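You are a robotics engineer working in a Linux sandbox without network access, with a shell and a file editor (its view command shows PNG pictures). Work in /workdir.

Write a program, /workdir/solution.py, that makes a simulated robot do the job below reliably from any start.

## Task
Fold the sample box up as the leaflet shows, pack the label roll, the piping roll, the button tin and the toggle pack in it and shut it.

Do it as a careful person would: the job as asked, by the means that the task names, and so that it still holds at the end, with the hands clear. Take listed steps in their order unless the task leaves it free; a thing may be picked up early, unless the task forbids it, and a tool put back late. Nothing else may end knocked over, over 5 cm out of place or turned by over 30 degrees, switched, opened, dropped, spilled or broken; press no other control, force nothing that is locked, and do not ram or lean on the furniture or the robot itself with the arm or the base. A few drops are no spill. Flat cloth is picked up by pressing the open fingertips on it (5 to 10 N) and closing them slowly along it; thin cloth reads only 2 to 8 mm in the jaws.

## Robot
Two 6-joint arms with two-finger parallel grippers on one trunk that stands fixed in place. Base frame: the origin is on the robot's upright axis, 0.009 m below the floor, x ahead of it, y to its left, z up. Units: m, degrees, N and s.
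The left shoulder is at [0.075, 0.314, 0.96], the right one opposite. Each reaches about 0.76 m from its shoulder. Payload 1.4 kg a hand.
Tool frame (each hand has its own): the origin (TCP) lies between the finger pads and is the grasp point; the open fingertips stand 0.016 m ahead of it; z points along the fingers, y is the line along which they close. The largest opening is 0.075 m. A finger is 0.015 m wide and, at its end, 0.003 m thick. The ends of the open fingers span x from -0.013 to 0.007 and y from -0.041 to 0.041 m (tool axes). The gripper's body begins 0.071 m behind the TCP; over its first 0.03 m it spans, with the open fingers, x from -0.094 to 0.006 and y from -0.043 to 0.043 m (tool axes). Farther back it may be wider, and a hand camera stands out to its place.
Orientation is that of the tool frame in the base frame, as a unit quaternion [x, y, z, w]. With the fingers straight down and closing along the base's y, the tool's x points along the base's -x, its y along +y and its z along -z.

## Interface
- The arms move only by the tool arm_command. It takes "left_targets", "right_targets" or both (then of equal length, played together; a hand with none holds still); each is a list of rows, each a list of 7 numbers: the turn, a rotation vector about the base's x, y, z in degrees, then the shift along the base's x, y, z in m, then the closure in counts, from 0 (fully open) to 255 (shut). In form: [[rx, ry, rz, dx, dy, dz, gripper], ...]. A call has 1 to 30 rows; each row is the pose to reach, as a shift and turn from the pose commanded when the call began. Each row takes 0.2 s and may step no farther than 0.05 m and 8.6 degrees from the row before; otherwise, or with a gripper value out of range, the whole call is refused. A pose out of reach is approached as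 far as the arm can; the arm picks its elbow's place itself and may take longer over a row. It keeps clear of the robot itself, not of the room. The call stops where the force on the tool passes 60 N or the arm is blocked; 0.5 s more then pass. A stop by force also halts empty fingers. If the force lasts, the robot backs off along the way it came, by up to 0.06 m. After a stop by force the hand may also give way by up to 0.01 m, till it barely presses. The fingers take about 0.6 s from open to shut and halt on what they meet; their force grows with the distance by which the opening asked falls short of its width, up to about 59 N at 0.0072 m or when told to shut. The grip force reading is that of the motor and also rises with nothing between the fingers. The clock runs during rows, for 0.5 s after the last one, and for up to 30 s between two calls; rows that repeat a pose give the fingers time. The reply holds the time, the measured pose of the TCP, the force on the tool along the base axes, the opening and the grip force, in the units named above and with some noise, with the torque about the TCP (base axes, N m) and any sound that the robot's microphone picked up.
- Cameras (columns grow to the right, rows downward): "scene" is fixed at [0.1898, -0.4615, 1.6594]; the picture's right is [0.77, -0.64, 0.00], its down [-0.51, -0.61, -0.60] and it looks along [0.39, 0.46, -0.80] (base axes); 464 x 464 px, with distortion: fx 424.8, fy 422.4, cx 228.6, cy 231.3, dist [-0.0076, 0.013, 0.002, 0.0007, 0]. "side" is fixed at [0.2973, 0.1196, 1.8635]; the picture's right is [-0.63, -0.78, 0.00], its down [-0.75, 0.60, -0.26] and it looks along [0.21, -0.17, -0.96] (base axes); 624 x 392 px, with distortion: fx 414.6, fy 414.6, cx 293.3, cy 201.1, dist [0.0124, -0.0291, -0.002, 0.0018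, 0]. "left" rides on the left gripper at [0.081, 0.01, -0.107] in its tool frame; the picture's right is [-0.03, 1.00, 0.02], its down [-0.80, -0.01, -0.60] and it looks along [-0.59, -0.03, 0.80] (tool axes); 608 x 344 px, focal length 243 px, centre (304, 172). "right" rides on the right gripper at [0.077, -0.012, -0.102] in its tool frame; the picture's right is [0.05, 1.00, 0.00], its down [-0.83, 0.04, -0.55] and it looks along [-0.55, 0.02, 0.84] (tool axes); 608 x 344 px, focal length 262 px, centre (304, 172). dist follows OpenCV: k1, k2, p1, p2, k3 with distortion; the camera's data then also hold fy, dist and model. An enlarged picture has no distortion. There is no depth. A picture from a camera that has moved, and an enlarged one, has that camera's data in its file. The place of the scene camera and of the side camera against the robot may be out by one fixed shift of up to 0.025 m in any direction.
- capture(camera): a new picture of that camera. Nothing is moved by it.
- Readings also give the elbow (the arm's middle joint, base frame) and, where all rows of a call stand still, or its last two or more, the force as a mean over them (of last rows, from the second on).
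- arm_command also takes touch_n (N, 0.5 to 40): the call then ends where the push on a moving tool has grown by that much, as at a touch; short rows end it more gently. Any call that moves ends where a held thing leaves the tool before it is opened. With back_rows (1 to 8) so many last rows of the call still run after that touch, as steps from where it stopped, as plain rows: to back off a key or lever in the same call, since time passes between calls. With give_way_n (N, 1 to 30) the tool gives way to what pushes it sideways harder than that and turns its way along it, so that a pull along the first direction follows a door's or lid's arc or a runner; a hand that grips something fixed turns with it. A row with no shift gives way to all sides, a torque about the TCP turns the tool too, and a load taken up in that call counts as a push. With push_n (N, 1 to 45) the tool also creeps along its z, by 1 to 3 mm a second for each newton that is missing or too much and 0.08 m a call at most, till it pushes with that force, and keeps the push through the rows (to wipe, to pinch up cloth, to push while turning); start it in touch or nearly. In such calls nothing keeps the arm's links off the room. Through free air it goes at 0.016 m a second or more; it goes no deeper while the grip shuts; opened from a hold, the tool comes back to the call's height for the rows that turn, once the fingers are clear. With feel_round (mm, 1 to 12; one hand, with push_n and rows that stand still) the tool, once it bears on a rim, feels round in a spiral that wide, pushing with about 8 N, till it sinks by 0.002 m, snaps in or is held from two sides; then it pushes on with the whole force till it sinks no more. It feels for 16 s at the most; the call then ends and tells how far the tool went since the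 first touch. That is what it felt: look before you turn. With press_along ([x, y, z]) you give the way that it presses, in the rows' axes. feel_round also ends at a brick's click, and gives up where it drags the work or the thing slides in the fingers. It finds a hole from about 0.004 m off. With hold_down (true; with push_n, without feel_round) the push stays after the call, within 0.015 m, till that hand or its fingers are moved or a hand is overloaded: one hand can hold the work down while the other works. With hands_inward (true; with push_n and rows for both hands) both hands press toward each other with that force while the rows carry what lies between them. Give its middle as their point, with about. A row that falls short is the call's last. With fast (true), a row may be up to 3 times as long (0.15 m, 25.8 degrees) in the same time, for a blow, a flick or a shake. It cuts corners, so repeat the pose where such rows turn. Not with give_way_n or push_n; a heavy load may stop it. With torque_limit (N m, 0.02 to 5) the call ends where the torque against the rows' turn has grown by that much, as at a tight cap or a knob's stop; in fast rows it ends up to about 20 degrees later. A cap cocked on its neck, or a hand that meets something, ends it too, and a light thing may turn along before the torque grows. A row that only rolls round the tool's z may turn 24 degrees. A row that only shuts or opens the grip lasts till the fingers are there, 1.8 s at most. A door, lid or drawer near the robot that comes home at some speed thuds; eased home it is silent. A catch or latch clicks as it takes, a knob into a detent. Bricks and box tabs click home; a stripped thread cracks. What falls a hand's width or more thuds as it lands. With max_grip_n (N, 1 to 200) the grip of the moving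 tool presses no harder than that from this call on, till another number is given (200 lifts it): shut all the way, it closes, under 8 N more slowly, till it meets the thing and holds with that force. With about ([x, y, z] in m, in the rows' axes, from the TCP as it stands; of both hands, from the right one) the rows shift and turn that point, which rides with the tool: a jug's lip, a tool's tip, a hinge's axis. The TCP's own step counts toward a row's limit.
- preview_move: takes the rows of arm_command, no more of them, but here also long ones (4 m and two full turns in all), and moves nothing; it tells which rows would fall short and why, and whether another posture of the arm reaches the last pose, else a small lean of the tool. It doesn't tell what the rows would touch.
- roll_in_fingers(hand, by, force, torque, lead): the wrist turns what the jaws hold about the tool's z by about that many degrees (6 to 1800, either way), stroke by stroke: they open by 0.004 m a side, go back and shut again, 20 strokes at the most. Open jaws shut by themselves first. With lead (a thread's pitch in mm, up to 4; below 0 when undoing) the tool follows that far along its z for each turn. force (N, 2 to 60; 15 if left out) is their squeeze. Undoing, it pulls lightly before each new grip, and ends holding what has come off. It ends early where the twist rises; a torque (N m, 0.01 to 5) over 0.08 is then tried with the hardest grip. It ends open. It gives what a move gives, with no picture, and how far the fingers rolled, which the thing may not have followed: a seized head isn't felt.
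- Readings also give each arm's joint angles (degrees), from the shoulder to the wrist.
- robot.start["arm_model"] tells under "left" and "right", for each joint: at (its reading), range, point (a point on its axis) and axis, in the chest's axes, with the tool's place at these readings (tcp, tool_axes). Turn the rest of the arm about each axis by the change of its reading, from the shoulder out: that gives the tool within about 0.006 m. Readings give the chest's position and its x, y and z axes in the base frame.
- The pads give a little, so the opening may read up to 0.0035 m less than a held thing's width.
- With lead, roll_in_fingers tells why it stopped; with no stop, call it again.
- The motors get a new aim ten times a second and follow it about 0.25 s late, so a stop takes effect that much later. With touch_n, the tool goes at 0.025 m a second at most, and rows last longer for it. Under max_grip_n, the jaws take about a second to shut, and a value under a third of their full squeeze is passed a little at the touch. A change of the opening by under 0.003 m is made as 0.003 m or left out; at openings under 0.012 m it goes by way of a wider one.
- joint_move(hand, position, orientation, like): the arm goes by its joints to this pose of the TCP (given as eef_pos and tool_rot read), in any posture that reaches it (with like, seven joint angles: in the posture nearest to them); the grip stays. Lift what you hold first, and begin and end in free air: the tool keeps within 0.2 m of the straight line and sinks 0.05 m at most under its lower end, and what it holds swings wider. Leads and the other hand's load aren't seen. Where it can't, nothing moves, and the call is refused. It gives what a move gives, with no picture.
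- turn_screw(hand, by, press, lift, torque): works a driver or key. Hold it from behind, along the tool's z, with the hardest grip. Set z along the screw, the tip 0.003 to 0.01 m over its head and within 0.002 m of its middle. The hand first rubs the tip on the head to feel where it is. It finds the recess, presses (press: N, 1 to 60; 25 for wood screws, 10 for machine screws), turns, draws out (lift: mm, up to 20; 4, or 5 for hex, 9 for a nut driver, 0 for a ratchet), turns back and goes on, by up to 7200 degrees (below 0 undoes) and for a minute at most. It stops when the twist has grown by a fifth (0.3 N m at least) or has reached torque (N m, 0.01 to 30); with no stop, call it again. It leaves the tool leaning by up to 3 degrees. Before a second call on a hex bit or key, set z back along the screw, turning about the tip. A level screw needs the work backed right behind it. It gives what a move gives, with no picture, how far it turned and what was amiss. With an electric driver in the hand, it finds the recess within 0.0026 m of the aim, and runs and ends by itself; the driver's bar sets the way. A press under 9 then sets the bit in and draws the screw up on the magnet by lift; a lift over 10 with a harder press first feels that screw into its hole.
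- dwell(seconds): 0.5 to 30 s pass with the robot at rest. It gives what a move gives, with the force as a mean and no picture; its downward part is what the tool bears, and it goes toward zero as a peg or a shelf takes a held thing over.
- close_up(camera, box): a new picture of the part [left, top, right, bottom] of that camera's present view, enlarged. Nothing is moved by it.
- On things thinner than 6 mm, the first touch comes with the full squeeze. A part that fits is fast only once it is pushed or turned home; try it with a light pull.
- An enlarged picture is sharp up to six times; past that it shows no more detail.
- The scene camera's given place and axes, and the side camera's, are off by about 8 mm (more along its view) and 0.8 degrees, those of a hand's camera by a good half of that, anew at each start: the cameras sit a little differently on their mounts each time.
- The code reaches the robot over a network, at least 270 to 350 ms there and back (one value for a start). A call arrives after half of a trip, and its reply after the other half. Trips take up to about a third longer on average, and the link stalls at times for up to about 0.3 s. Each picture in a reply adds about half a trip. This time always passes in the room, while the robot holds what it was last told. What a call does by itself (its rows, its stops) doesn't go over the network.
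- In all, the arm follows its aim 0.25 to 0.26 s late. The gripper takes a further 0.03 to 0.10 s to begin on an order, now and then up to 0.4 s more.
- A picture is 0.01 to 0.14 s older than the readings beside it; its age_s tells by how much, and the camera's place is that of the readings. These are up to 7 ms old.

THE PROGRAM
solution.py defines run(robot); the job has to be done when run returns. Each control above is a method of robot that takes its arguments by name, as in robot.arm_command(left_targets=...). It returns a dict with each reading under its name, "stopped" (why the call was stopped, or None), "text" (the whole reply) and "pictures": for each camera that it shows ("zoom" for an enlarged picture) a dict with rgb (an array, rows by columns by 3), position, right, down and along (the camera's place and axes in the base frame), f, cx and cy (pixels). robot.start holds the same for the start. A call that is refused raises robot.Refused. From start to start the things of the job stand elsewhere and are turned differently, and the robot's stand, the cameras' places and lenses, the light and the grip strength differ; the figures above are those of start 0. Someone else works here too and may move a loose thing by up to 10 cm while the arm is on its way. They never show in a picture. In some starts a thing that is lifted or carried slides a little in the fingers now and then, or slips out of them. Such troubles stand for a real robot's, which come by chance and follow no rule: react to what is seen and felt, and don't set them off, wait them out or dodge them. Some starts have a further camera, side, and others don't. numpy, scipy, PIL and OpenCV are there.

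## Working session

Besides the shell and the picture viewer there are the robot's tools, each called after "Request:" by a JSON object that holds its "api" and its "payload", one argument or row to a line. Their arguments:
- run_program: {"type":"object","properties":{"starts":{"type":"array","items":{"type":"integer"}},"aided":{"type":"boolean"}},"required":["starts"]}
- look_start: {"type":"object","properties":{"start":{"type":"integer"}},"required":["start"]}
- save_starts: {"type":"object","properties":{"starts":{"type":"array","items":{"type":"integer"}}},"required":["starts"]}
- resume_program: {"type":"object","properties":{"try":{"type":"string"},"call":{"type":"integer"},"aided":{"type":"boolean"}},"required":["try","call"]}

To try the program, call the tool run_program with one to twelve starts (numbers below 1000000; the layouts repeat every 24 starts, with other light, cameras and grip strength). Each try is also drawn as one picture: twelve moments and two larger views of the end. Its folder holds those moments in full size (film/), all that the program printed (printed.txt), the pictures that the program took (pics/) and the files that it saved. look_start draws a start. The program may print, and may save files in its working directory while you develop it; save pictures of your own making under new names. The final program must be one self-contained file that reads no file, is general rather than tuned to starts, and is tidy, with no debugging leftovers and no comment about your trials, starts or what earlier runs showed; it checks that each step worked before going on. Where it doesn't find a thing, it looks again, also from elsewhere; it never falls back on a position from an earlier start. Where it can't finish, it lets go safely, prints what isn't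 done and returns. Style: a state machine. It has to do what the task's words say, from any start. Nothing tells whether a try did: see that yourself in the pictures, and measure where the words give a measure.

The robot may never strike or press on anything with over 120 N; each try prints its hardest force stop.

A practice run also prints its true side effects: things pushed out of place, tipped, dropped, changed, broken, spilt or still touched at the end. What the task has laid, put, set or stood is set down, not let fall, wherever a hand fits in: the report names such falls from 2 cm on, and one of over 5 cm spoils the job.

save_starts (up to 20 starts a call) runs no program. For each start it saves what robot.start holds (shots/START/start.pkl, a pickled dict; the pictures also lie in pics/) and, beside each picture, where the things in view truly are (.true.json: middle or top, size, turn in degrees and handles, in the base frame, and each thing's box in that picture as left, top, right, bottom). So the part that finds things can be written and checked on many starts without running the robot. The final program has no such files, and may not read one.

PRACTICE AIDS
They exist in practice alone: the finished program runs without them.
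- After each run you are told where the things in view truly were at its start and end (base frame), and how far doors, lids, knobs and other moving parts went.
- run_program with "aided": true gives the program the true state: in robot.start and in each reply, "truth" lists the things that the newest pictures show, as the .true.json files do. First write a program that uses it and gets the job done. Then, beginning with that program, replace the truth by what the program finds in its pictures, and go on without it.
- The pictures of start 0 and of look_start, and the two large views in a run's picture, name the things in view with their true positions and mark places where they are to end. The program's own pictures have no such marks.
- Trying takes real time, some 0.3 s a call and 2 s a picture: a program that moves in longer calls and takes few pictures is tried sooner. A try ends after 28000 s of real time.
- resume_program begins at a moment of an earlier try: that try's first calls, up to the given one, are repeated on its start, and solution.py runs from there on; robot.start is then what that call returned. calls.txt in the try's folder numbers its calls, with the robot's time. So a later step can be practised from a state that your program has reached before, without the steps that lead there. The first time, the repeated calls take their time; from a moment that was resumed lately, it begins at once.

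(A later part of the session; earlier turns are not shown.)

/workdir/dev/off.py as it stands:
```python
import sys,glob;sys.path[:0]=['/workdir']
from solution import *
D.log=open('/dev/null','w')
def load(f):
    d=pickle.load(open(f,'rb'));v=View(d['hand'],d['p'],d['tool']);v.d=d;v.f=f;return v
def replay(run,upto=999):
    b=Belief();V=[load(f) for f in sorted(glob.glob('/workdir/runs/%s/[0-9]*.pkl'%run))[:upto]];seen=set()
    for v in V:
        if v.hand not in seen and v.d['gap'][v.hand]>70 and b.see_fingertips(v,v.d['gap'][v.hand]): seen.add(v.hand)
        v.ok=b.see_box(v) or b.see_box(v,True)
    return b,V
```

Request:
{"api": "run_program", "payload": {
  "starts": [0,1,2,3],
  "aided": true
}}

```text
start 0: the program ran to its end; ended at 989 s after 326 calls; force stops 1, the hardest at 60 N; side effects: trim box left side is still touched; picture: runs/094_start0/film.png
truly, at the start (base frame, m): sample box middle [0.462, 0.105, 0.75], turned -63.0 degrees; label roll middle [0.498, -0.111, 0.759]; sample box inside top [0.464, 0.106, 0.752], turned -63.0 degrees; piping roll middle [0.482, -0.208, 0.759]; button tin middle [0.45, 0.304, 0.759], turned 62.0 degrees; toggle pack middle [0.584, 0.346, 0.76], turned -33.0 degrees; sample box left side middle [0.413, 0.203, 0.75], turned to 0.0 degrees (shut 90.0, open 0.0); sample box left front ear middle [0.326, 0.159, 0.75], turned to -0.0 degrees (shut 90.0, open 0.0); sample box left back ear middle [0.497, 0.246, 0.75], turned to 0.0 degrees (shut 90.0, open 0.0)
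truly, at the end (base frame, m): sample box middle [0.41, 0.019, 0.75], turned -91.0 degrees; label roll middle [0.502, -0.406, 0.758]; sample box inside top [0.411, 0.019, 0.752], turned -91.0 degrees; piping roll middle [0.48, -0.31, 0.759]; button tin middle [0.417, 0.35, 0.759], turned 69.0 degrees; toggle pack middle [0.517, 0.382, 0.76], turned 24.0 degrees; sample box left side middle [0.412, 0.105, 0.774], turned to 90.4 degrees (shut 90.0, open 0.0); sample box left back ear middle [0.479, 0.077, 0.773], turned to 89.9 degrees (shut 90.0, open 0.0); sample box inner wall middle [0.266, 0.022, 0.778], turned to -0.0 degrees (shut 90.0, open 0.0); sample box left front ear middle [0.341, 0.078, 0.773], turned to 87.0 degrees (shut 90.0, open 0.0); sample box wall top middle [0.291, 0.021, 0.768], turned to -0.1 degrees (shut 90.0, open 0.0); sample box back wall middle [0.505, 0.017, 0.75], turned to 0.0 degrees (shut 90.0, open 0.0); sample box right front ear middle [0.339, -0.044, 0.781], turned to 86.9 degrees (shut 90.0, open 0.0); sample box front wall middle [0.316, 0.021, 0.759], turned to 21.1 degrees (shut 90.0, open 0.0); sample box right back ear middle [0.476, -0.05, 0.78], turned to 90.8 degrees (shut 90.0, open 0.0); sample box left lid wing middle [0.6, 0.115, 0.75], turned to 0.1 degrees (shut 90.0, open 0.0)
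truly, parts that move: sample box left side turns from 90 (shut) to 0 (open) degrees: 0 at the start, 0 to 134.6 on the way, 90.4 at the end; sample box left front ear turns from 90 (shut) to 0 (open) degrees: -0 at the start, -0.9 to 147.9 on the way, 87 at the end; sample box left back ear turns from 90 (shut) to 0 (open) degrees: 0 at the start, -0.9 to 153 on the way, 89.9 at the end; sample box front wall turns from 90 (shut) to 0 (open) degrees: -0 at the start, -0 to 43.2 on the way, 21.1 at the end; sample box left lid wing turns from 90 (shut) to 0 (open) degrees: 0 at the start, 0 to 0.1 on the way, 0.1 at the end; sample box wall top turns from 90 (shut) to 0 (open) degrees: -0 at the start, -0.1 to -0 on the way, -0.1 at the end; sample box inner wall turns from 90 (shut) to 0 (open) degrees: -0 at the start, -0 to -0 on the way, -0 at the end; sample box back wall turns from 90 (shut) to 0 (open) degrees: -0 at the start, -0.7 to 0.3 on the way, 0 at the end

start 1: the program ran to its end; ended at 1772 s after 603 calls; force stops 1, the hardest at 60 N; side effects: trim buttons is still touched; picture: runs/094_start1/film.png
truly, at the start (base frame, m): sample box middle [0.499, 0.02, 0.744], turned 130.0 degrees; label roll middle [0.508, -0.382, 0.753]; sample box inside top [0.498, 0.019, 0.746], turned 130.0 degrees; piping roll middle [0.294, 0.119, 0.752]; button tin middle [0.308, -0.298, 0.753], turned -124.0 degrees; toggle pack middle [0.474, 0.223, 0.753], turned 146.0 degrees; sample box lid flap middle [0.292, -0.154, 0.744], turned to 0.0 degrees (shut 90.0, open 0.0); sample box left lid wing middle [0.42, -0.177, 0.744], turned to 0.0 degrees (shut 90.0, open 0.0); sample box lid middle [0.358, -0.099, 0.744], turned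 to 0.0 degrees (shut 90.0, open 0.0); sample box right back ear middle [0.356, 0.043, 0.744], turned to 0.0 degrees (shut 90.0, open 0.0); sample box right lid wing middle [0.291, -0.025, 0.744], turned to 0.0 degrees (shut 90.0, open 0.0); sample box left back ear middle [0.498, -0.125, 0.744], turned to 0.0 degrees (shut 90.0, open 0.0); sample box back wall middle [0.427, -0.041, 0.744], turned to -0.0 degrees (shut 90.0, open 0.0); sample box right side middle [0.428, 0.104, 0.744], turned to 0.0 degrees (shut 90.0, open 0.0); sample box right front ear middle [0.503, 0.167, 0.744], turned to -0.0 degrees (shut 90.0, open 0.0); sample box left side middle [0.57, -0.064, 0.744], turned to 0.0 degrees (shut 90.0, open 0.0)
truly, at the end (base frame, m): sample box middle [0.417, 0.013, 0.744], turned -48.0 degrees; label roll middle [0.376, 0.026, 0.755]; sample box inside top [0.418, 0.014, 0.746], turned -48.0 degrees; piping roll middle [0.452, 0.0, 0.755]; button tin middle [0.348, -0.099, 0.808], turned -83.0 degrees; toggle pack middle [0.415, 0.055, 0.756], turned 131.0 degrees; sample box wall top middle [0.365, -0.032, 0.792], turned to 86.7 degrees (shut 90.0, open 0.0); sample box right front ear middle [0.404, -0.076, 0.768], turned to 89.6 degrees (shut 90.0, open 0.0); sample box front wall middle [0.363, -0.035, 0.768], turned to 89.4 degrees (shut 90.0, open 0.0); sample box inner wall middle [0.368, -0.03, 0.769], turned to 92.4 degrees (shut 90.0, open 0.0); sample box left front ear middle [0.328, 0.011, 0.768], turned to 89.6 degrees (shut 90.0, open 0.0); sample box right side middle [0.474, -0.052, 0.768], turned to 88.9 degrees (shut 90.0, open 0.0); sample box left side middle [0.359, 0.078, 0.768], turned to 90.0 degrees (shut 90.0, open 0.0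); sample box right back ear middle [0.508, 0.013, 0.768], turned to 89.8 degrees (shut 90.0, open 0.0); sample box left back ear middle [0.428, 0.103, 0.768], turned to 89.8 degrees (shut 90.0, open 0.0); sample box back wall middle [0.483, 0.072, 0.761], turned to 43.7 degrees (shut 90.0, open 0.0)
truly, parts that move: sample box lid flap turns from 90 (shut) to 0 (open) degrees: 0 at the start, 0 to 122.5 on the way, 68.6 at the end; sample box left lid wing turns from 90 (shut) to 0 (open) degrees: 0 at the start, 0 to 168.4 on the way, 99.2 at the end; sample box lid turns from 90 (shut) to 0 (open) degrees: 0 at the start, -0.2 to 21.1 on the way, 7.6 at the end; sample box right back ear turns from 90 (shut) to 0 (open) degrees: 0 at the start, -4.2 to 153.6 on the way, 89.8 at the end; sample box right lid wing turns from 90 (shut) to 0 (open) degrees: 0 at the start, 0 to 168.9 on the way, 99.7 at the end; sample box left back ear turns from 90 (shut) to 0 (open) degrees: 0 at the start, -10.9 to 152.8 on the way, 89.8 at the end; sample box back wall turns from 90 (shut) to 0 (open) degrees: -0 at the start, -0.9 to 90.6 on the way, 43.7 at the end; sample box right side turns from 90 (shut) to 0 (open) degrees: 0 at the start, 0 to 136.5 on the way, 88.9 at the end

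start 2: the program ran to its end; ended at 1239 s after 461 calls; force stops 0; side effects: trim box right front ear is still touched; trim box left front ear is still touched; picture: runs/094_start2/film.png
truly, at the start (base frame, m): sample box middle [0.395, -0.072, 0.741], turned -75.0 degrees; label roll middle [0.477, 0.178, 0.75]; sample box inside top [0.397, -0.071, 0.742], turned -75.0 degrees; piping roll middle [0.305, 0.258, 0.75]; button tin middle [0.242, -0.261, 0.749], turned 76.0 degrees; toggle pack middle [0.202, -0.356, 0.749], turned -4.0 degrees; sample box right front ear middle [0.33, -0.203, 0.741], turned to -0.0 degrees (shut 90.0, open 0.0); sample box right side middle [0.424, -0.178, 0.741], turned to 0.0 degrees (shut 90.0, open 0.0); sample box wall top middle [0.277, -0.103, 0.741], turned to -0.0 degrees (shut 90.0, open 0.0); sample box inner wall middle [0.252, -0.11, 0.741], turned to 0.0 degrees (shut 90.0, open 0.0); sample box front wall middle [0.303, -0.096, 0.741], turned to -0.0 degrees (shut 90.0, open 0.0); sample box left front ear middle [0.273, 0.01, 0.741], turned to -0.0 degrees (shut 90.0, open 0.0); sample box left side middle [0.367, 0.035, 0.741], turned to 0.0 degrees (shut 90.0, open 0.0); sample box right back ear middle [0.515, -0.153, 0.741], turned to 0.0 degrees (shut 90.0, open 0.0); sample box left back ear middle [0.459, 0.059, 0.741], turned to 0.0 degrees (shut 90.0, open 0.0); sample box back wall middle [0.487, -0.047, 0.741], turned to -0.0 degrees (shut 90.0, open 0.0)
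truly, at the end (base frame, m): sample box middle [0.449, 0.117, 0.741], turned -109.0 degrees; label roll middle [0.479, 0.351, 0.75]; sample box inside top [0.451, 0.116, 0.743], turned -109.0 degrees; piping roll middle [0.317, 0.352, 0.75]; button tin middle [0.296, -0.454, 0.749], turned -31.0 degrees; toggle pack middle [0.306, -0.354, 0.749], turned -12.0 degrees; sample box right front ear middle [0.351, 0.028, 0.763], turned to -99.8 degrees (shut 90.0, open 0.0); sample box front wall middle [0.36, 0.148, 0.748], turned to 16.4 degrees (shut 90.0, open 0.0); sample box inner wall middle [0.333, 0.158, 0.783], turned to 30.5 degrees (shut 90.0, open 0.0); sample box wall top middle [0.337, 0.156, 0.757], turned to 36.5 degrees (shut 90.0, open 0.0); sample box left front ear middle [0.402, 0.194, 0.764], turned to 86.5 degrees (shut 90.0, open 0.0); sample box right side middle [0.42, 0.034, 0.765], turned to 86.6 degrees (shut 90.0, open 0.0); sample box left side middle [0.478, 0.198, 0.765], turned to 91.4 degrees (shut 90.0, open 0.0); sample box right back ear middle [0.494, 0.036, 0.766], turned to 89.2 degrees (shut 90.0, open 0.0); sample box left back ear middle [0.533, 0.15, 0.764], turned to 90.0 degrees (shut 90.0, open 0.0); sample box back wall middle [0.539, 0.085, 0.741], turned to -0.0 degrees (shut 90.0, open 0.0)
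truly, parts that move: sample box right front ear turns from 90 (shut) to 0 (open) degrees: -0 at the start, -135.3 to 148.1 on the way, -99.8 at the end; sample box right side turns from 90 (shut) to 0 (open) degrees: 0 at the start, 0 to 141.1 on the way, 86.6 at the end; sample box wall top turns from 90 (shut) to 0 (open) degrees: -0 at the start, -0 to 92.5 on the way, 36.5 at the end; sample box inner wall turns from 90 (shut) to 0 (open) degrees: 0 at the start, 0 to 61.3 on the way, 30.5 at the end; sample box front wall turns from 90 (shut) to 0 (open) degrees: -0 at the start, -0 to 91.2 on the way, 16.4 at the end; sample box left front ear turns from 90 (shut) to 0 (open) degrees: -0 at the start, -13.1 to 150.2 on the way, 86.5 at the end; sample box left side turns from 90 (shut) to 0 (open) degrees: 0 at the start, 0 to 140.7 on the way, 91.4 at the end; sample box right back ear turns from 90 (shut) to 0 (open) degrees: 0 at the start, -13.7 to 152.6 on the way, 89.2 at the end

start 3: the program ran to its end; ended at 1327 s after 425 calls; force stops 1, the hardest at 60 N; side effects: none; picture: runs/094_start3/film.png
truly, at the start (base frame, m): sample box middle [0.417, -0.001, 0.735], turned 137.0 degrees; label roll middle [0.392, 0.245, 0.743]; sample box inside top [0.416, -0.002, 0.737], turned 137.0 degrees; piping roll middle [0.238, 0.158, 0.743]; button tin middle [0.612, -0.267, 0.744], turned -94.0 degrees; toggle pack middle [0.538, -0.157, 0.744], turned 81.0 degrees; sample box left lid wing middle [0.36, -0.206, 0.735], turned to 0.0 degrees (shut 90.0, open 0.0); sample box left back ear middle [0.432, -0.145, 0.735], turned to 0.0 degrees (shut 90.0, open 0.0); sample box lid middle [0.29, -0.135, 0.735], turned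 to 0.0 degrees (shut 90.0, open 0.0); sample box lid flap middle [0.231, -0.198, 0.735], turned to 0.0 degrees (shut 90.0, open 0.0); sample box back wall middle [0.352, -0.07, 0.735], turned to -0.0 degrees (shut 90.0, open 0.0); sample box right side middle [0.337, 0.075, 0.735], turned to 0.0 degrees (shut 90.0, open 0.0); sample box right front ear middle [0.404, 0.145, 0.735], turned to -0.0 degrees (shut 90.0, open 0.0); sample box left side middle [0.497, -0.077, 0.735], turned to 0.0 degrees (shut 90.0, open 0.0); sample box right back ear middle [0.272, 0.006, 0.735], turned to 0.0 degrees (shut 90.0, open 0.0); sample box right lid wing middle [0.215, -0.069, 0.735], turned to 0.0 degrees (shut 90.0, open 0.0)
truly, at the end (base frame, m): sample box middle [0.259, -0.094, 0.735], turned -53.0 degrees; label roll middle [0.384, 0.364, 0.743]; sample box inside top [0.26, -0.093, 0.737], turned -53.0 degrees; piping roll middle [0.294, 0.417, 0.743]; button tin middle [0.526, -0.294, 0.744], turned -43.0 degrees; toggle pack middle [0.429, -0.296, 0.744], turned 1.0 degrees; sample box right side middle [0.311, -0.163, 0.759], turned to 89.0 degrees (shut 90.0, open 0.0); sample box right front ear middle [0.239, -0.181, 0.759], turned to 89.6 degrees (shut 90.0, open 0.0); sample box right back ear middle [0.35, -0.101, 0.759], turned to 88.4 degrees (shut 90.0, open 0.0); sample box wall top middle [0.204, -0.135, 0.782], turned to 85.6 degrees (shut 90.0, open 0.0); sample box inner wall middle [0.207, -0.133, 0.759], turned to 93.5 degrees (shut 90.0, open 0.0); sample box front wall middle [0.201, -0.137, 0.759], turned to 89.4 degrees (shut 90.0, open 0.0); sample box back wall middle [0.335, -0.036, 0.735], turned to -0.0 degrees (shut 90.0, open 0.0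); sample box left front ear middle [0.17, -0.09, 0.758], turned to 89.6 degrees (shut 90.0, open 0.0); sample box left back ear middle [0.277, -0.005, 0.758], turned to 88.7 degrees (shut 90.0, open 0.0); sample box left side middle [0.207, -0.025, 0.759], turned to 90.3 degrees (shut 90.0, open 0.0)
truly, parts that move: sample box left lid wing turns from 90 (shut) to 0 (open) degrees: 0 at the start, 0 to 160.7 on the way, 94.7 at the end; sample box left back ear turns from 90 (shut) to 0 (open) degrees: 0 at the start, -15.7 to 153.4 on the way, 88.7 at the end; sample box lid turns from 90 (shut) to 0 (open) degrees: 0 at the start, -0.1 to 0.2 on the way, 0 at the end; sample box lid flap turns from 90 (shut) to 0 (open) degrees: 0 at the start, 0 to 122.3 on the way, 71.8 at the end; sample box back wall turns from 90 (shut) to 0 (open) degrees: -0 at the start, -1 to 0.2 on the way, -0 at the end; sample box right side turns from 90 (shut) to 0 (open) degrees: 0 at the start, 0 to 134.9 on the way, 89 at the end; sample box right front ear turns from 90 (shut) to 0 (open) degrees: -0 at the start, -1.3 to 148.7 on the way, 89.6 at the end; sample box left side turns from 90 (shut) to 0 (open) degrees: 0 at the start, 0 to 141.7 on the way, 90.3 at the end
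```

```bash
cd /workdir && ./sm 094
```

```text
094_start0 |survey@0 miss24 |clear_table@26 |sides@67 r:rs16 -0 stop82 r:rs24 13 27 43 72 l:ls8 1 20 34 49 |ears@153 stop161 miss168 stop170 miss181 miss194 stop197 |front@238 miss263 miss263 !(box is not where it was) miss284 miss284 !(box is not where it was) miss305 miss305 !(box is not where it was) miss326 miss326 !(box is not where it was) t936
094_start1 |survey@0 |clear_table@26 |sides@59 r:rs24 -0 stop66 miss70 1 21 8 24 34 53 miss112 l:ls8 1 20 35 53 |ears@152 stop169 stop174 stop175 miss188 |front@222 stop320 |wings@332 l:lw24 -1 25 48 r:rw24 -0 25 43 |flap@396 l:f16 -1 25 42 |raise_back@420 |pack@471 miss507 miss540 miss540 !(box is not where it was) miss561 miss561 !(box is not where it was) miss582 miss582 !(box is not where it was) miss603 miss603 !(box is not where it was) t1725
094_start2 |survey@0 |clear_table@26 |sides@67 r:rs8 0 22 38 71 r:ls8 0 19 37 49 |ears@128 |front@197 !(front wall's tabs did not click) !(inner wall does not go down) stop366 !(front wall's tabs did not click) stop447 stop448 !(an arm could not follow its path) t1122
094_start3 |survey@0 |clear_table@26 stop32 !(button tin slipped out of fingers) |sides@87 r:ls16 0 16 32 48 r:rs8 0 21 37 |ears@141 miss211 |front@211 miss213 |wings@269 l:lw24 0 10 35 r:rw24 0 stop316 23 10 stop332 stop333 stop334 stop335 !(an arm is blocked) 32 35 90 |flap@369 l:f16 -0 6 26 44 miss400 l:f8 42 |raise_back@409 miss412 miss412 !(box is not where it was) miss425 miss425 !(box is not where it was) t1295
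```

```bash
cd /workdir && W=170 ./rg 094 0 153 198 | head -44; W=170 ./rg 094 0 256 264
```

```text
153 SEE l q0.98 m[-4 -1 0] e[2 8 -1 1] rs+5
153 BRING True [409. 8. -105.] l[25,20] r[12,20,14,24,40,29,31,31,26,31,28,19,25,14] all 7 crowd 0
155 SEE l q0.98 m[-1 0 0] e[2 7 -1 1] rs+5
156 hold:3 l[-51 6 2] g0/40 F[0 0 -3]
157 hold:4 l[-53 8 3] g0/41 F[0 0 -12]
159 SEE r q0.72 m[1 -1 0] e[3 8 -1 1] rs+5
161 bend_ear:11 r[68 -64 16] g4/0 | ls=77 rfe=110 box[401 -3 750 -109 0] row 30 (right hand): left the tool
162 bend_ear:11 l[-48 4 3] g0/40 F[0 0 -12] r[78 -52 16] g4/2 | rfe=146 rs=84
163 bend_ear:13 r[77 -54 16] g3/20 | rfe=148 rs=86 box[399 -3 752 -109 1]
165 bend_ear:15 r[78 -54 17] g6/2 | ls=74 rfe=145 rs=82 box[399 -2 750 -109 0]
166 bend_ear:17 r[67 -70 79] g30/0 | rfe=87 rs=74
168 MISS r q0.68 m[0 0 0] e[11 10 -1 4] rs+11 ls+5
168 SEE r search q0.90 m[-14 4 0] e[4 -2 -1 3] rs+9 ls+7
170 bend_ear:11 r[50 72 24] g5/2 | rbe=76 rs=88 row 24 (right hand): left the tool
171 bend_ear:11 l[-62 6 3] g0/40 F[0 0 -12] r[64 46 24] g5/2 | rbe=136 rs=82
172 bend_ear:11 l[-62 6 3] g0/40 F[0 0 -12] r[71 41 23] g5/2 | rbe=155
173 bend_ear:13 r[70 44 23] g3/20 | rs=86
175 bend_ear:15 r[72 45 23] g6/2 | rs=80
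176 bend_ear:17 r[60 73 78] g30/0 | rbe=92 rs=78
179 SEE l q0.72 m[3 3 0] e[1 4 -1 2] rs+6 ls+7
181 MISS l q0.67 m[0 0 0] e[1 4 -1 2] rs+6 ls+7
181 SEE l search q0.80 m[9 -4 0] e[4 12 -1 0] rs+5 rfe-8 ls+6
183 take:4 l[-89 -2 16] g2/26 | ls=91 box[401 2 750 -109 0]
184 carry:30 l[-89 -2 18] g2/25 F[0 0 -1] | box[419 8 750 -78 0]
185 release:1 l[-90 -1 18] g40/0 F[0 0 -1] | ls=79
187 SEE l q0.93 m[1 3 0] e[3 6 -1 2] rs+4 rfe-7
187 BRING False [422. 15. -76.] r[20,15] l[17,24,18,28,45,34,36,29,25,30,27,18,25,8] all 8 crowd 0
187 BRING True [422. 15. -76.] r[20,15] l[17,24,18,28,45,34,36,29,25,30,27,18,25,8] all 8 crowd 0
190 SEE r q0.89 m[1 0 0] e[4 7 -1 2] rs+3 rfe-7
191 hold:3 r[52 9 3] g0/40 F[0 0 -3]
192 hold:4 r[53 10 5] g0/40 F[0 0 -12]
194 MISS l q0.46 m[0 0 0] e[4 7 -1 2] rs+3 rfe-7
194 SEE l search q0.77 m[-2 3 0] e[0 2 -1 0] rfe-10 ls-3
196 bend_ear:11 l[-72 -56 19] g5/3 | lfe=108 ls=83 box[418 11 750 -78 0]
197 bend_ear:11 l[-78 -46 17] g5/0 | lfe=141 ls=88 row 9 (left hand): left the tool
198 bend_ear:11 l[-81 -47 17] g5/2 r[49 16 5] g0/40 F[0 0 -12] | lfe=144

256 SEE l q0.90 m[-2 0 0] e[3 8 0 2]
256 BRING True [418. 24. -86.] l[22,16,15,30,13] r[12,12,51,27,42,52] all 12 crowd 0
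258 SEE l q0.97 m[1 0 0] e[3 8 0 2]
260 take:4 l[-86 26 21] g2/59 | ls=90
261 fold_front:16 l[-85 28 23] g2/59 F[0 -2 -20]
263 MISS r q0.66 m[0 0 0] e[4 9 0 2] ls-11
263 MISS r search q0.00 m[0 0 0] e[4 9 0 2] ls-11
```

```bash
cd /workdir && sed -n '/^class View/,$p' src/b_box.py; python3 dev/ov.py 094_start0 168 181 194 263; cat dev/ov.py | tail -3
```

```text
class View:
    """A picture of a hand camera, with the pose that the arm read when it was taken."""

    def __init__(self, hand, picture, tool):
        self.hand, self.tool = hand, tool
        self.rgb = picture["rgb"].astype(np.float32)
        self.focal, self.centre = picture["f"], vec(picture["cx"], picture["cy"]) - 0.5
        self.size = vec(*self.rgb.shape[1::-1])
        left, _, right = np.linalg.svd(np.c_[picture["right"], picture["down"], picture["along"]])
        self.mount = inv(tool) @ pose(1000 * vec(*picture["position"]), left @ right)
        smooth = cv2.GaussianBlur(self.rgb, (0, 0), 0.8) + 4
        like_table = np.log(cv2.blur(smooth, (9, 9))) @ vec(-1, 2.4, -1)
        white = np.median(smooth[like_table >= np.percentile(like_table, 82)], axis=0)
        self.colour = smooth / white
        self.warmth = (self.rgb / white) @ vec(1, -0.5, -0.5)
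        self.card = (np.log(self.colour) @ vec(2, -1, -1) > 0.28) & (self.colour[..., 0] > 0.25)
        self.dark = ~self.card & (self.colour[..., 1] < 0.5)

    def pixels(self, points):
        """The pixels of points that are given in the camera's frame."""
        return self.centre + self.focal * points[..., :2] / np.maximum(points[..., 2:], 10)

    def shows(self, pixels, border=2):
        return ((pixels >= border) & (pixels <= self.size - 1 - border)).all(-1)


def sample(image, pixels, order=1):
    return map_coordinates(image, [pixels[..., 1], pixels[..., 0]], order=order, mode="nearest")


def silhouette(view, poses, shrink=1):
    """The mask that the panels, posed in the camera's frame, cover in the picture."""
    mask = np.zeros(view.card[::shrink, ::shrink].shape, np.uint8)
    for frame, panel in zip(poses, PANELS.values()):
        corners = view.pixels(apply(frame, panel.outline)) / shrink
        cv2.fillPoly(mask, [np.round(8 * corners).astype(np.int32)], 1, shift=3)
    return mask > 0


def edge_points(poses, chosen, places=EDGE_PLACE):
    frames = poses[EDGE_PANEL[chosen]]
    return np.einsum("nij,nj->ni", frames[:, :3, :3], places[chosen]) + frames[:, :3, 3]


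def match_outline(view, poses, reach):
    """Seeks the card's edge within reach pixels across the outline that the model should show.

    Gives the edge samples that were matched, their normals, the pixels found and how many were sought.
    """
    every = np.arange(len(EDGE_PANEL))
    points = edge_points(poses, every)
    along, out, face = (edge_points(poses, every, EDGE_PLACE + step) - points
                        for step in (EDGE_ALONG, EDGE_OUT, EDGE_FACE))
    pixels = view.pixels(points)
    normals = unit(view.pixels(points + along) - pixels + 1e-9)[:, ::-1] * [1, -1]
    normals *= np.sign(((view.pixels(points + out + face) - pixels) * normals).sum(1))[:, None]
    covered = silhouette(view, poses)
    free = ~(sample(covered, pixels + 2 * normals, 0) | sample(covered, pixels + 6 * normals, 0))
    grazed = (points * out).sum(1) * (points * face).sum(1) < 0
    hidden = sample(view.dark, pixels + 4 * normals, 0) | sample(view.dark, pixels - 4 * normals, 0)
    chosen = every[grazed & free & ~hidden & view.shows(pixels, 5) & (points[:, 2] > 30)]
    pixels, normals = pixels[chosen], normals[chosen]

    offsets = np.arange(-reach - 2, reach + 2.1, 0.5)
    lines = pixels[:, None] + offsets[:, None] * normals[:, None]
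    fall = -2 * gaussian_filter1d(sample(view.warmth, lines), 2, axis=1, order=1)
    beyond = lines + 4 * normals[:, None]
    usable = view.shows(lines) & (abs(offsets) <= reach) & ~sample(view.dark | view.card, beyond, 0)
    best = np.clip(np.argmax(fall * usable * np.exp(-0.5 * (offsets / reach) ** 2), 1), 1, len(offsets) - 2)
    rows = np.arange(len(best))
    before, peak, after = (fall[rows, best + step] for step in (-1, 0, 1))
    fine = np.clip(0.5 * (before - after) / np.minimum(before - 2 * peak + after, -1e-6), -1, 1)
    found = pixels + (offsets[best] + 0.5 * fine)[:, None] * normals
    good = (peak > 0.012) & usable[rows, best]
    return chosen[good], normals[good], found[good], len(chosen)


def find_fingertip(view, tip):
    """The pixel of a fingertip that is expected at this point of the tool, or None."""
    side, from_tool = np.sign(tip[1]), inv(view.mount)
    across, along = side * np.arange(-16, 16, 0.1), np.arange(-40, 35, 0.2)
    grid = view.pixels(apply(from_tool, tip + along[:, None, None] * Z + across[:, None] * Y)).astype(np.float32)
    patch = cv2.remap(view.rgb.max(2), grid[..., 0], grid[..., 1], cv2.INTER_CUBIC)
    finger_level, ground_level = np.percentile(patch[:20], 8), np.median(patch[-150:])
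    for _ in range(2):
        dark = cv2.morphologyEx((patch < (finger_level + ground_level) / 2).astype(np.uint8), cv2.MORPH_OPEN,
                                cv2.getStructuringElement(cv2.MORPH_ELLIPSE, (11, 11)))
        labels = cv2.connectedComponents(dark)[1]
        if not labels[0].any():
            return None
        finger = labels == np.bincount(labels[0][labels[0] > 0]).argmax()
        end = np.nonzero(finger.any(1))[0].max()
        if not 110 <= end <= len(along) - 20:
            return None
        middle = int(np.nonzero(finger[end - 25:end - 8])[1].mean())
        finger_level = np.median(patch[end - 55:end - 25][finger[end - 55:end - 25]])
        ground_level = np.percentile(patch[end - 20:end + 18, max(0, middle - 35):middle + 35], 65)
    rows = np.arange(end - 110, end - 20)
    rise = gaussian_filter1d(patch[rows], 5, axis=1, order=1)
    rim = len(across) - 1 - finger[rows, ::-1].argmax(1)
    rim = np.argmax(rise * (abs(np.arange(len(across)) - rim[:, None]) <= 10), 1)
    straight = np.ones(len(rows), bool)
    for tolerance in (8, 5, 3):
        line = np.polyfit(rows[straight] - rows.mean(), rim[straight], 1)
        straight = abs(np.polyval(line, rows - rows.mean()) - rim) < tolerance
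        if straight.mean() < 0.7:
            return None
    if not 15 < finger[end - 25:end - 8].sum(1).mean() < 62:
        return None
    return view.pixels(apply(from_tool, tip + vec(0, across[0] + side * (0.1 * line[1] - 3.6), along[end])))


def error_modes(hand, tool):
    """The ways in which the tool's true pose departs from its reading, one column each, at their usual size."""
    joints = joints_for(hand, tool)
    _, pivots, axes = chain(hand, joints)
    by_joint = np.r_[np.radians(np.cross(axes, tool[:3, 3] - pivots)).T, axes.T]
    by_base = np.eye(6)
    by_base[:3, 3:] = np.radians(np.cross(np.eye(3), tool[:3, 3] - pivots[0])).T
    ripples = [by_joint * vec(1, 1, 1, 2, 2, 2) * 0.14 * np.exp(-((joints - centre) / 30) ** 2)
               for centre in range(-150, 181, 30)]
    return np.hstack([by_joint * vec(1, 1, 1, 2, 2, 2), by_base * vec(3, 3, 3, 0.3, 0.3, 0.3),
                      by_joint * weight_torques(hand, joints) * vec(0, 0.1, 0.2, 1, 2, 0), *ripples])


class Belief:
    """One Kalman filter over the box's pose and folds, the cameras' mounts and the arms' reading errors."""

    BOX, PLANAR, MODES = 4 + len(FOLDS), [0, 1, 3], 90
    JITTER = vec(0.5, 0.5, 0.5, 0.25, 0.25, 0.25)

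    def __init__(self):
        spread = [80, 100, 12, 180] + [0.2] * len(FOLDS)
        self.mount, self.arm = {}, {}
        for hand in SIDE:
            self.mount[hand] = np.arange(6) + len(spread)
            self.arm[hand] = np.arange(self.MODES) + len(spread) + 6
            spread += [7, 5, 7, 0.4, 0.4, 0.4] + [1] * self.MODES
        self.mean = np.zeros(len(spread))
        self.mean[:3] = 450, 0, 740
        self.cov = np.diag(np.square(spread))

    @property
    def box(self):
        return flat_pose(*self.mean[:4])

    @property
    def table(self):
        return self.mean[2] - HALF_CARD

    def angle(self, fold):
        return self.mean[4 + FOLDS.index(fold)]

    def doubt(self, fold):
        return np.sqrt(np.diag(self.cov)[4 + FOLDS.index(fold)])

    def expect(self, fold, angle, spread):
        index = 4 + FOLDS.index(fold)
        self.cov[index] = self.cov[:, index] = 0
        self.mean[index], self.cov[index, index] = angle, spread ** 2

    def loosen(self, shift, turn):
        """The box may have slid by about this much."""
        self.cov[self.PLANAR, self.PLANAR] += np.square([shift, shift, turn])

    def true_pose(self, hand, read):
        return nudge(read, error_modes(hand, read) @ self.mean[self.arm[hand]])

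    def reading_for(self, hand, true):
        read = true
        for _ in range(2):
            read = nudge(true, -error_modes(hand, read) @ self.mean[self.arm[hand]])
        return read

    def camera(self, view):
        return self.true_pose(view.hand, view.tool) @ nudge(view.mount, self.mean[self.mount[view.hand]])

    def see_fingertips(self, view, gap):
        """Learns how the camera sits on the hand from where both fingertips show."""
        tips = vec(*[(6, side * (gap / 2 + 1.9), 16) for side in (-1, 1)])
        found = [find_fingertip(view, tip) for tip in tips]
        if any(pixel is None for pixel in found):
            return False
        index = self.mount[view.hand]

        def predict(error):
            return view.pixels(apply(inv(nudge(view.mount, error)), tips - [[0, -0.6, 0], [0, 0.6, 0]])).ravel()

        error, cov = self.mean[index], self.cov[np.ix_(index, index)]
        for _ in range(3):
            slope = np.transpose([predict(error + 0.01 * step) - predict(error) for step in np.eye(6)]) / 0.01
            surprise = np.ravel(found) - predict(error) + slope @ (error - self.mean[index])
            weight = inv(slope @ cov @ slope.T + 0.1 * np.eye(4))
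            gain = self.cov[:, index] @ slope.T @ weight
            error = self.mean[index] + gain[index] @ surprise
        if surprise @ weight @ surprise > 25:
            return False
        self.mean += gain @ surprise
        self.cov -= gain @ slope @ self.cov[index]
        return True

    def see_box(self, view, search=False):
        """Fits the box's outline in the view and, if that succeeds, learns from it."""
        pick = np.eye(len(self.mean))
        link = np.vstack([pick[:self.BOX], pick[self.mount[view.hand]],
                          error_modes(view.hand, view.tool) @ pick[self.arm[view.hand]]])
        prior, cov = link @ self.mean, link @ self.cov @ link.T
        cov[-6:, -6:] += np.diag(self.JITTER ** 2)
        fit = OutlineFit(view, prior, cov)
        starts = fit.likely_starts() if search else fit.fold_starts()
        quality, state, left_over = max((fit.refine(start) for start in starts), key=lambda result: result[0])
        if quality < 0.7:
            return False
        gain = self.cov @ link.T @ inv(cov)
        self.mean += gain @ (state - prior)
        self.cov -= gain @ (cov - left_over) @ gain.T
        self.cov = (self.cov + self.cov.T) / 2
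        return True


class OutlineFit:
    """Fits a state (box pose, folds, mount error, tool error) with a Gaussian prior to one view."""

    def __init__(self, view, prior, cov):
        self.view, self.prior, self.cov = view, prior, cov

    def poses(self, state):
        camera = nudge(self.view.tool, state[-6:]) @ nudge(self.view.mount, state[-12:-6])
        return panel_poses(inv(camera) @ flat_pose(*state[:4]), state[4:-12])

    def overlap(self, state):
        model, card = silhouette(self.view, self.poses(state), 4), self.view.card[::4, ::4]
        return np.count_nonzero(model & card) / (1 + np.count_nonzero(model & ~self.view.dark[::4, ::4] | card))

    def fold_starts(self):
        """The prior, and the same with other angles of the folds that are in doubt."""
        spread = np.sqrt(np.diag(self.cov))
        spread[:4] = spread[Belief.BOX:] = spread[spread < 6] = 0
        return [self.prior + step * spread for step in ((0, -1, 1, -2, -3) if spread.any() else (0,))]

    def likely_starts(self):
        """A few states whose silhouettes cover the card well, found by random search."""
        random = np.random.default_rng(0)
        spread = np.sqrt(np.diag(self.cov)) * (np.arange(len(self.prior)) < Belief.BOX)

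        def best(states, count):
            return sorted(states, key=self.overlap)[-count:]

        def around(state, scale, count):
            return [state, *(state + scale * random.normal(size=(count, len(state))))]

        starts = best(around(self.prior, spread, 600), 24)
        for scale, kept in ((30, 24), (20, 20), (15, 16), (12, 12), (8, 8), (5, 6), (3, 5)):
            scale = np.minimum(spread / 2, np.where(np.arange(len(spread)) == 3, scale / 2, scale))
            starts = best([best(around(start, scale, 25), 1)[0] for start in starts], kept)
        return starts

    def refine(self, state):
        """Gives the share of the outline that fits, the fitted state and its covariance."""
        view, stiffness, prior = self.view, inv(self.cov), self.prior.copy()
        prior[4:Belief.BOX] = state[4:Belief.BOX]
        for reach in (36, 26, 18, 12, 8, 5, 4, 4):
            chosen, normals, found, sought = match_outline(view, self.poses(state), reach)
            if len(chosen) < 25:
                return 0, state, self.cov

            def misses(trial):
                return ((found - view.pixels(edge_points(self.poses(trial), chosen))) * normals).sum(1)

            miss = misses(state)
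            slope = np.transpose([miss - misses(state + 0.01 * step) for step in np.eye(len(state))]) / 0.01
            move = np.zeros(len(state))
            for _ in range(4):
                weight = (1 + ((miss - slope @ move) / (0.25 * reach)) ** 2) ** -1.5 / (0.4 * reach) ** 2
                information = slope.T @ (slope * weight[:, None]) + stiffness
                move = np.linalg.solve(information, slope.T @ (weight * miss) + stiffness @ (prior - state))
            state = state + move
        return np.count_nonzero(abs(miss - slope @ move) < 2) / max(sought, 50), state, inv(information)


168 MISS r  q0.68 moved [0 0 0] err [11 10 -1  4] rs+11 ls+5
168 SEE r search q0.72 moved [-8  8  0] err [ 7  8 -2  1] rs+10 rfe-4 ls+3
181 MISS l  q0.67 moved [0 0 0] err [ 1  4 -1  2] rs+6 rfe-3 ls+7
181 MISS l search q0.68 moved [0 0 0] err [ 1  4 -1  2] rs+6 rfe-3 ls+7
194 MISS l  q0.46 moved [0 0 0] err [ 4  7 -1  2] rs+3 rfe-7
194 SEE l search q0.96 moved [ 1  1 -1] err [3 8 0 1] rs+3
263 MISS r  q0.66 moved [0 0 0] err [4 9 0 2] ls-11
263 SEE r search q0.71 moved [-1  3  1] err [3 9 0 2] ls-11
        v=load(glob.glob('/workdir/runs/%s*/%03d.pkl'%(r,int(n)))[0] if len(r)==3 else '/workdir/runs/%s/%03d.pkl'%(r,int(n)));b=prior(v);D.n=n;b.see_box(v) or b.see_box(v,True);ims.append(draw(b,v))
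    ims+=[0*ims[0]]*(len(ims)%2 if len(ims)>1 else 0)
    Image.fromarray(np.vstack([np.hstack(ims[i:i+2]) for i in range(0,len(ims),2)])).save('/workdir/v/a.png')
```

View /workdir/v/a.png

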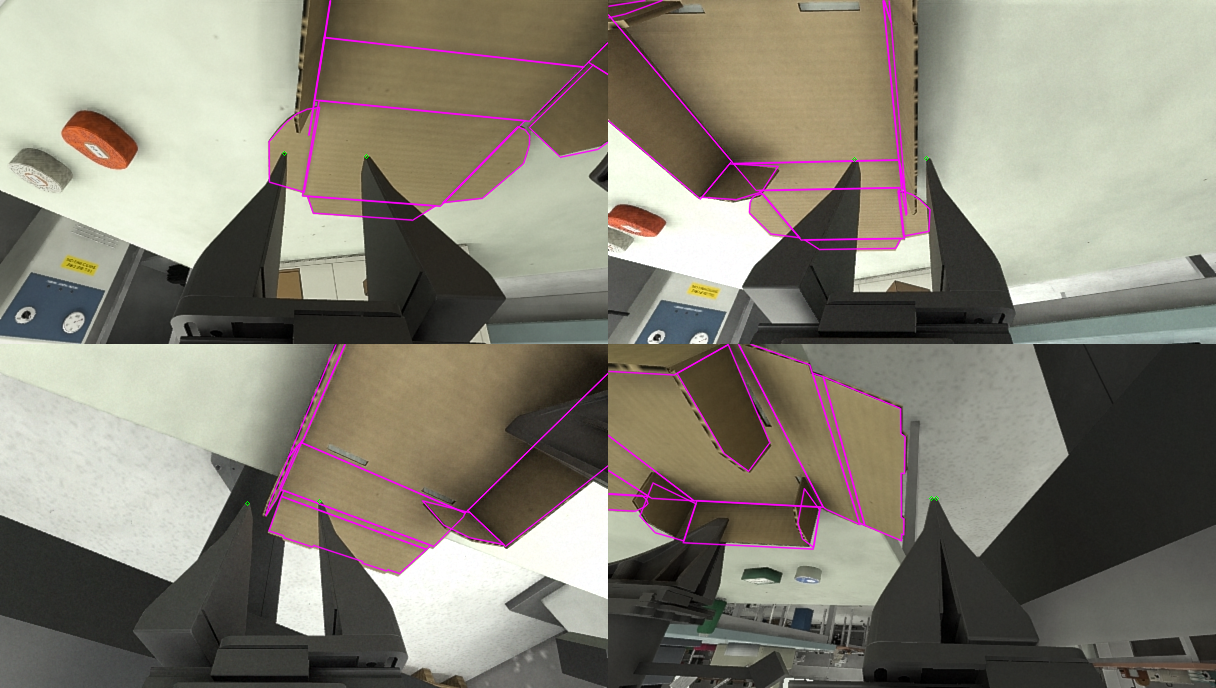

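```bash
cd /workdir && head -12 dev/ov.py | cut -c1-330; sed -n '1,/^class View/p' src/b_box.py | tail -32
```

```text
# python3 dev/ov.py run n n n ... -> v/a.png with the fitted outline (refits from the saved prior); n may be run:n
import sys;sys.path[:0]=['/workdir/dev']
from off import *
D.log=sys.stdout
def prior(v):
    b=Belief();b.mean=v.d['mean'].copy();b.cov=v.d['cov'].copy();D.truth=D.seen=v.d['truth'];return b
def draw(b,v):
    im=np.clip(v.rgb,0,255).astype('u1').copy()
    for f,p in zip(panel_poses(inv(b.camera(v))@b.box,b.mean[4:]),PANELS.values()):
        cv2.polylines(im,[np.round(8*v.pixels(apply(f,p.outline))).astype('i4')],True,(255,0,255),1,cv2.LINE_AA,3)
    for s in(1,-1):
        cv2.circle(im,tuple(np.round(v.pixels(apply(inv(nudge(v.mount,b.mean[b.mount[v.hand]])),vec(6,s*(v.d['gap'][v.hand]/2+1.3),16)))).astype(int).tolist()),2,(0,255,0),1)


FLANK = {"right": 1, "left": -1}
PANELS = lay_out_panels()
FOLDS = list(PANELS)[1:]
EDGE_PANEL, EDGE_PLACE, EDGE_ALONG, EDGE_FACE = sample_edges()
EDGE_OUT = np.cross(EDGE_ALONG, Z)


def fold_pose(panel, angle):
    turn = rot(angle * vec(panel.outward[1], -panel.outward[0], 0))
    return pose(panel.hinge - turn @ panel.hinge, turn)


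def panel_poses(floor, angles):
    """Where each panel is, given the floor's pose and the angles of the folds."""
    poses = {"floor": floor}
    for name, angle in zip(FOLDS, angles):
        poses[name] = poses[PANELS[name].parent] @ fold_pose(PANELS[name], angle)
    return np.array(list(poses.values()))


def folded(name, place, *angles):
    """Where a place of the flat blank gets to, given the angles of the folds from the floor out to its panel."""
    for angle in reversed(angles):
        place, name = apply(fold_pose(PANELS[name], angle), place), PANELS[name].parent
    return place


# ------------------------------------------------------------------------------------------ seeing

class View:
```

```bash
cd /workdir && W=170 ./rg 094 1 505 508;  W=170 ./rg 094 1 520 541; W=170 ./rg 094 2 208 275; python3 dev/ov.py 094_start1 507 540 094_start3:400 094_start3:412
```

```text
507 MISS l q0.62 m[0 0 0] e[-7 -1 -1 -1]
507 SEE l search q0.75 m[1 1 0] e[-7 0 -1 0]

524 SEE r q0.78 m[2 3 0] e[-9 0 -1 0]
526 put:4 r[-37 -25 7] g16/7 F[0 0 -2]
527 put:6 r[-36 -25 8] g62/0 F[0 0 -2]
529 SIGHT label roll 0.45 [431.8 121.2] [55.8 95.2]
531 SEE r q0.98 m[-1 0 0] e[-8 -1 -1 0]
534 SIGHT button tin 0.81 [301. -299.] [-7. -1.]
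540 MISS r q0.00 m[0 0 0] e[-8 -1 -1 0]
540 MISS r search q0.46 m[0 0 0] e[-8 -1 -1 0]

209 SEE l q0.77 m[0 -1 0] e[-11 9 1 1]
211 take:4 l[-87 28 21] g2/58 | ls=90
212 fold_front:16 l[-85 30 22] g2/58 F[0 -2 -20]
214 SEE r q0.89 m[-2 3 1] e[-11 9 1 1] ls-8
215 tip_front:8 r[51 -171 15] g0/41 F[0 1 0]
216 tip_front:10 r[49 -67 76] g0/41 F[0 2 0] | fw=90 iw=5 lfe=90 rfe=90 wt=6
217 tip_front:10 r[49 -67 76] g0/41 F[0 2 0]
218 tip_front:11 r[50 -65 76] g0/41 F[0 2 0]
219 tip_front:11 r[49 -61 74] g0/41 F[-1 2 -1] | iw=10 lfe=93 rfe=92 wt=14
220 tip_front:11 r[49 -52 69] g0/41 F[-2 4 -3] | iw=11 lfe=99 rfe=94 wt=37
221 tip_front:11 r[48 -46 62] g0/41 F[-3 4 -5] | lfe=103 rfe=98 wt=58
222 tip_front:11 r[48 -46 63] g0/41 F[-3 4 -4] | lfe=105
223 tip_front:13 r[43 -51 68] g0/41 F[0 2 -2] | iw=6 lfe=94 rfe=95 wt=47
224 tip_front:14 [95 -32 38] r[44 -41 74] g63/1 F[0 2 -2] | lfe=90 rfe=94
225 tip_front:15 [86 -34 38] r[46 -42 74] g55/1 F[-2 2 -2] | rfe=90 rs=92
226 tip_front:16 [86 -34 37] r[46 -41 73] g54/0 F[-2 1 -2]
227 tip_front:16 [85 -31 37] r[47 -38 65] g49/0 F[-5 2 -5] | iw=9 wt=60
228 tip_front:16 [85 -29 34] r[46 -36 56] g46/0 F[-5 2 -5] | iw=19 wt=71
229 tip_front:16 [84 -28 32] r[43 -35 51] g46/1 F[-5 2 -5] | iw=24 wt=80
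230 tip_front:16 [84 -28 32] r[43 -35 51] g46/0 F[-4 2 -5] | wt=81
231 pinch_front:3 r[78 -30 49] g2/58 F[0 0 -4] | iw=19 wt=86
232 pinch_front:4 r[80 -33 38] g61/2 F[0 0 -4] | fw=85 iw=22 wt=92
233 pinch_front:5 r[87 -24 41] g61/3 F[0 0 -4] | fw=49 iw=16 wt=86 box[424 33 741 -100 0]
234 pinch_front:6 r[84 -32 42] g61/2 F[0 0 -4] | fw=38 lfe=88 wt=92 box[422 36 741 -102 0]
235 pinch_front:7 r[83 -33 41] g58/2 F[-4 -1 -6] | fw=40
236 pinch_front:7 r[82 -33 41] g58/2 F[-9 -1 -9]
237 pinch_front:7 r[81 -33 41] g58/2 F[-9 -1 -10]
238 pinch_front:7 r[81 -33 41] g58/2 F[-9 0 -11]
239 pinch_front:7 r[81 -33 41] g58/2 F[-9 0 -11]
240 pinch_front:10 r[81 -44 38] g34/13 F[0 0 -8] | fw=53 ls=92 wt=89 box[420 39 741 -103 0]
241 pinch_front:11 r[81 -47 34] g32/17 F[-5 2 -15]
242 pinch_front:11 r[81 -47 34] g32/25 F[-6 2 -15]
243 pinch_front:11 r[81 -47 34] g31/24 F[-7 2 -14]
244 pinch_front:12 r[79 -61 37] g16/49 F[0 0 -3]
245 pinch_front:13 r[79 -63 37] g14/58 F[0 0 -3]
247 fold_front:21 l[-100 28 23] g26/2 | wt=85 box[427 57 741 -99 0]
248 fold_front:22 l[-139 29 80] g25/0 | iw=11 ls=84 rfe=87 rs=84 wt=54 box[436 79 741 -106 0]
249 lock_front:3 l[-81 -69 63] g0/43 | fw=47 wt=51
250 lock_front:4 l[-67 -71 36] g0/43 F[0 0 -16] | fw=43 lfe=87 ls=90 box[433 81 741 -105 0]
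251 lock_front:7 r[54 -65 9] g13/0 F[0 0 -3]
252 lock_front:7 r[54 -72 9] g0/44 F[0 0 -3]
253 lock_front:7 r[54 -65 9] g13/0 F[0 0 -3]
254 lock_front:7 r[54 -72 9] g0/44 F[0 0 -3]
255 lock_front:7 r[54 -66 9] g13/0 F[0 0 -3]
256 lock_front:7 r[53 -72 9] g0/45 F[0 0 -3]
257 lock_front:7 r[53 -66 9] g13/0 F[0 0 -3]
258 lock_front:7 r[53 -72 9] g0/45 F[0 0 -3]
259 lock_front:7 r[53 -66 9] g13/0 F[0 0 -3]
260 lock_front:7 r[53 -72 9] g0/45 F[0 0 -3] | lfe=88
261 lock_front:8 r[53 -35 9] g75/0 F[0 0 -3] | ls=92
262 lock_front:9 l[-127 -42 75] g0/43 | ls=84
273 SEE l q0.86 m[64 1 0] e[-16 8 1 1]3 iw+35

507 MISS l  q0.62 moved [0 0 0] err [-7 -1 -1 -1]
507 SEE l search q0.79 moved [-1  0  0] err [-8 -2 -1 -1] iw+3 rbe+3
540 MISS r  q0.00 moved [0 0 0] err [-8 -1 -1  0]
540 MISS r search q0.00 moved [0 0 0] err [-8 -1 -1  0]
400 MISS l  q0.56 moved [0 0 0] err [1 5 3 0] f+28 rbe+3 rw+80
400 MISS l search q0.54 moved [0 0 0] err [1 5 3 0] f+28 rbe+3 rw+80
412 MISS r  q0.62 moved [0 0 0] err [-6 -1  3 -1] rbe+4 rw+82
412 MISS r search q0.62 moved [0 0 0] err [-6 -1  3 -1] rbe+4 rw+82
```

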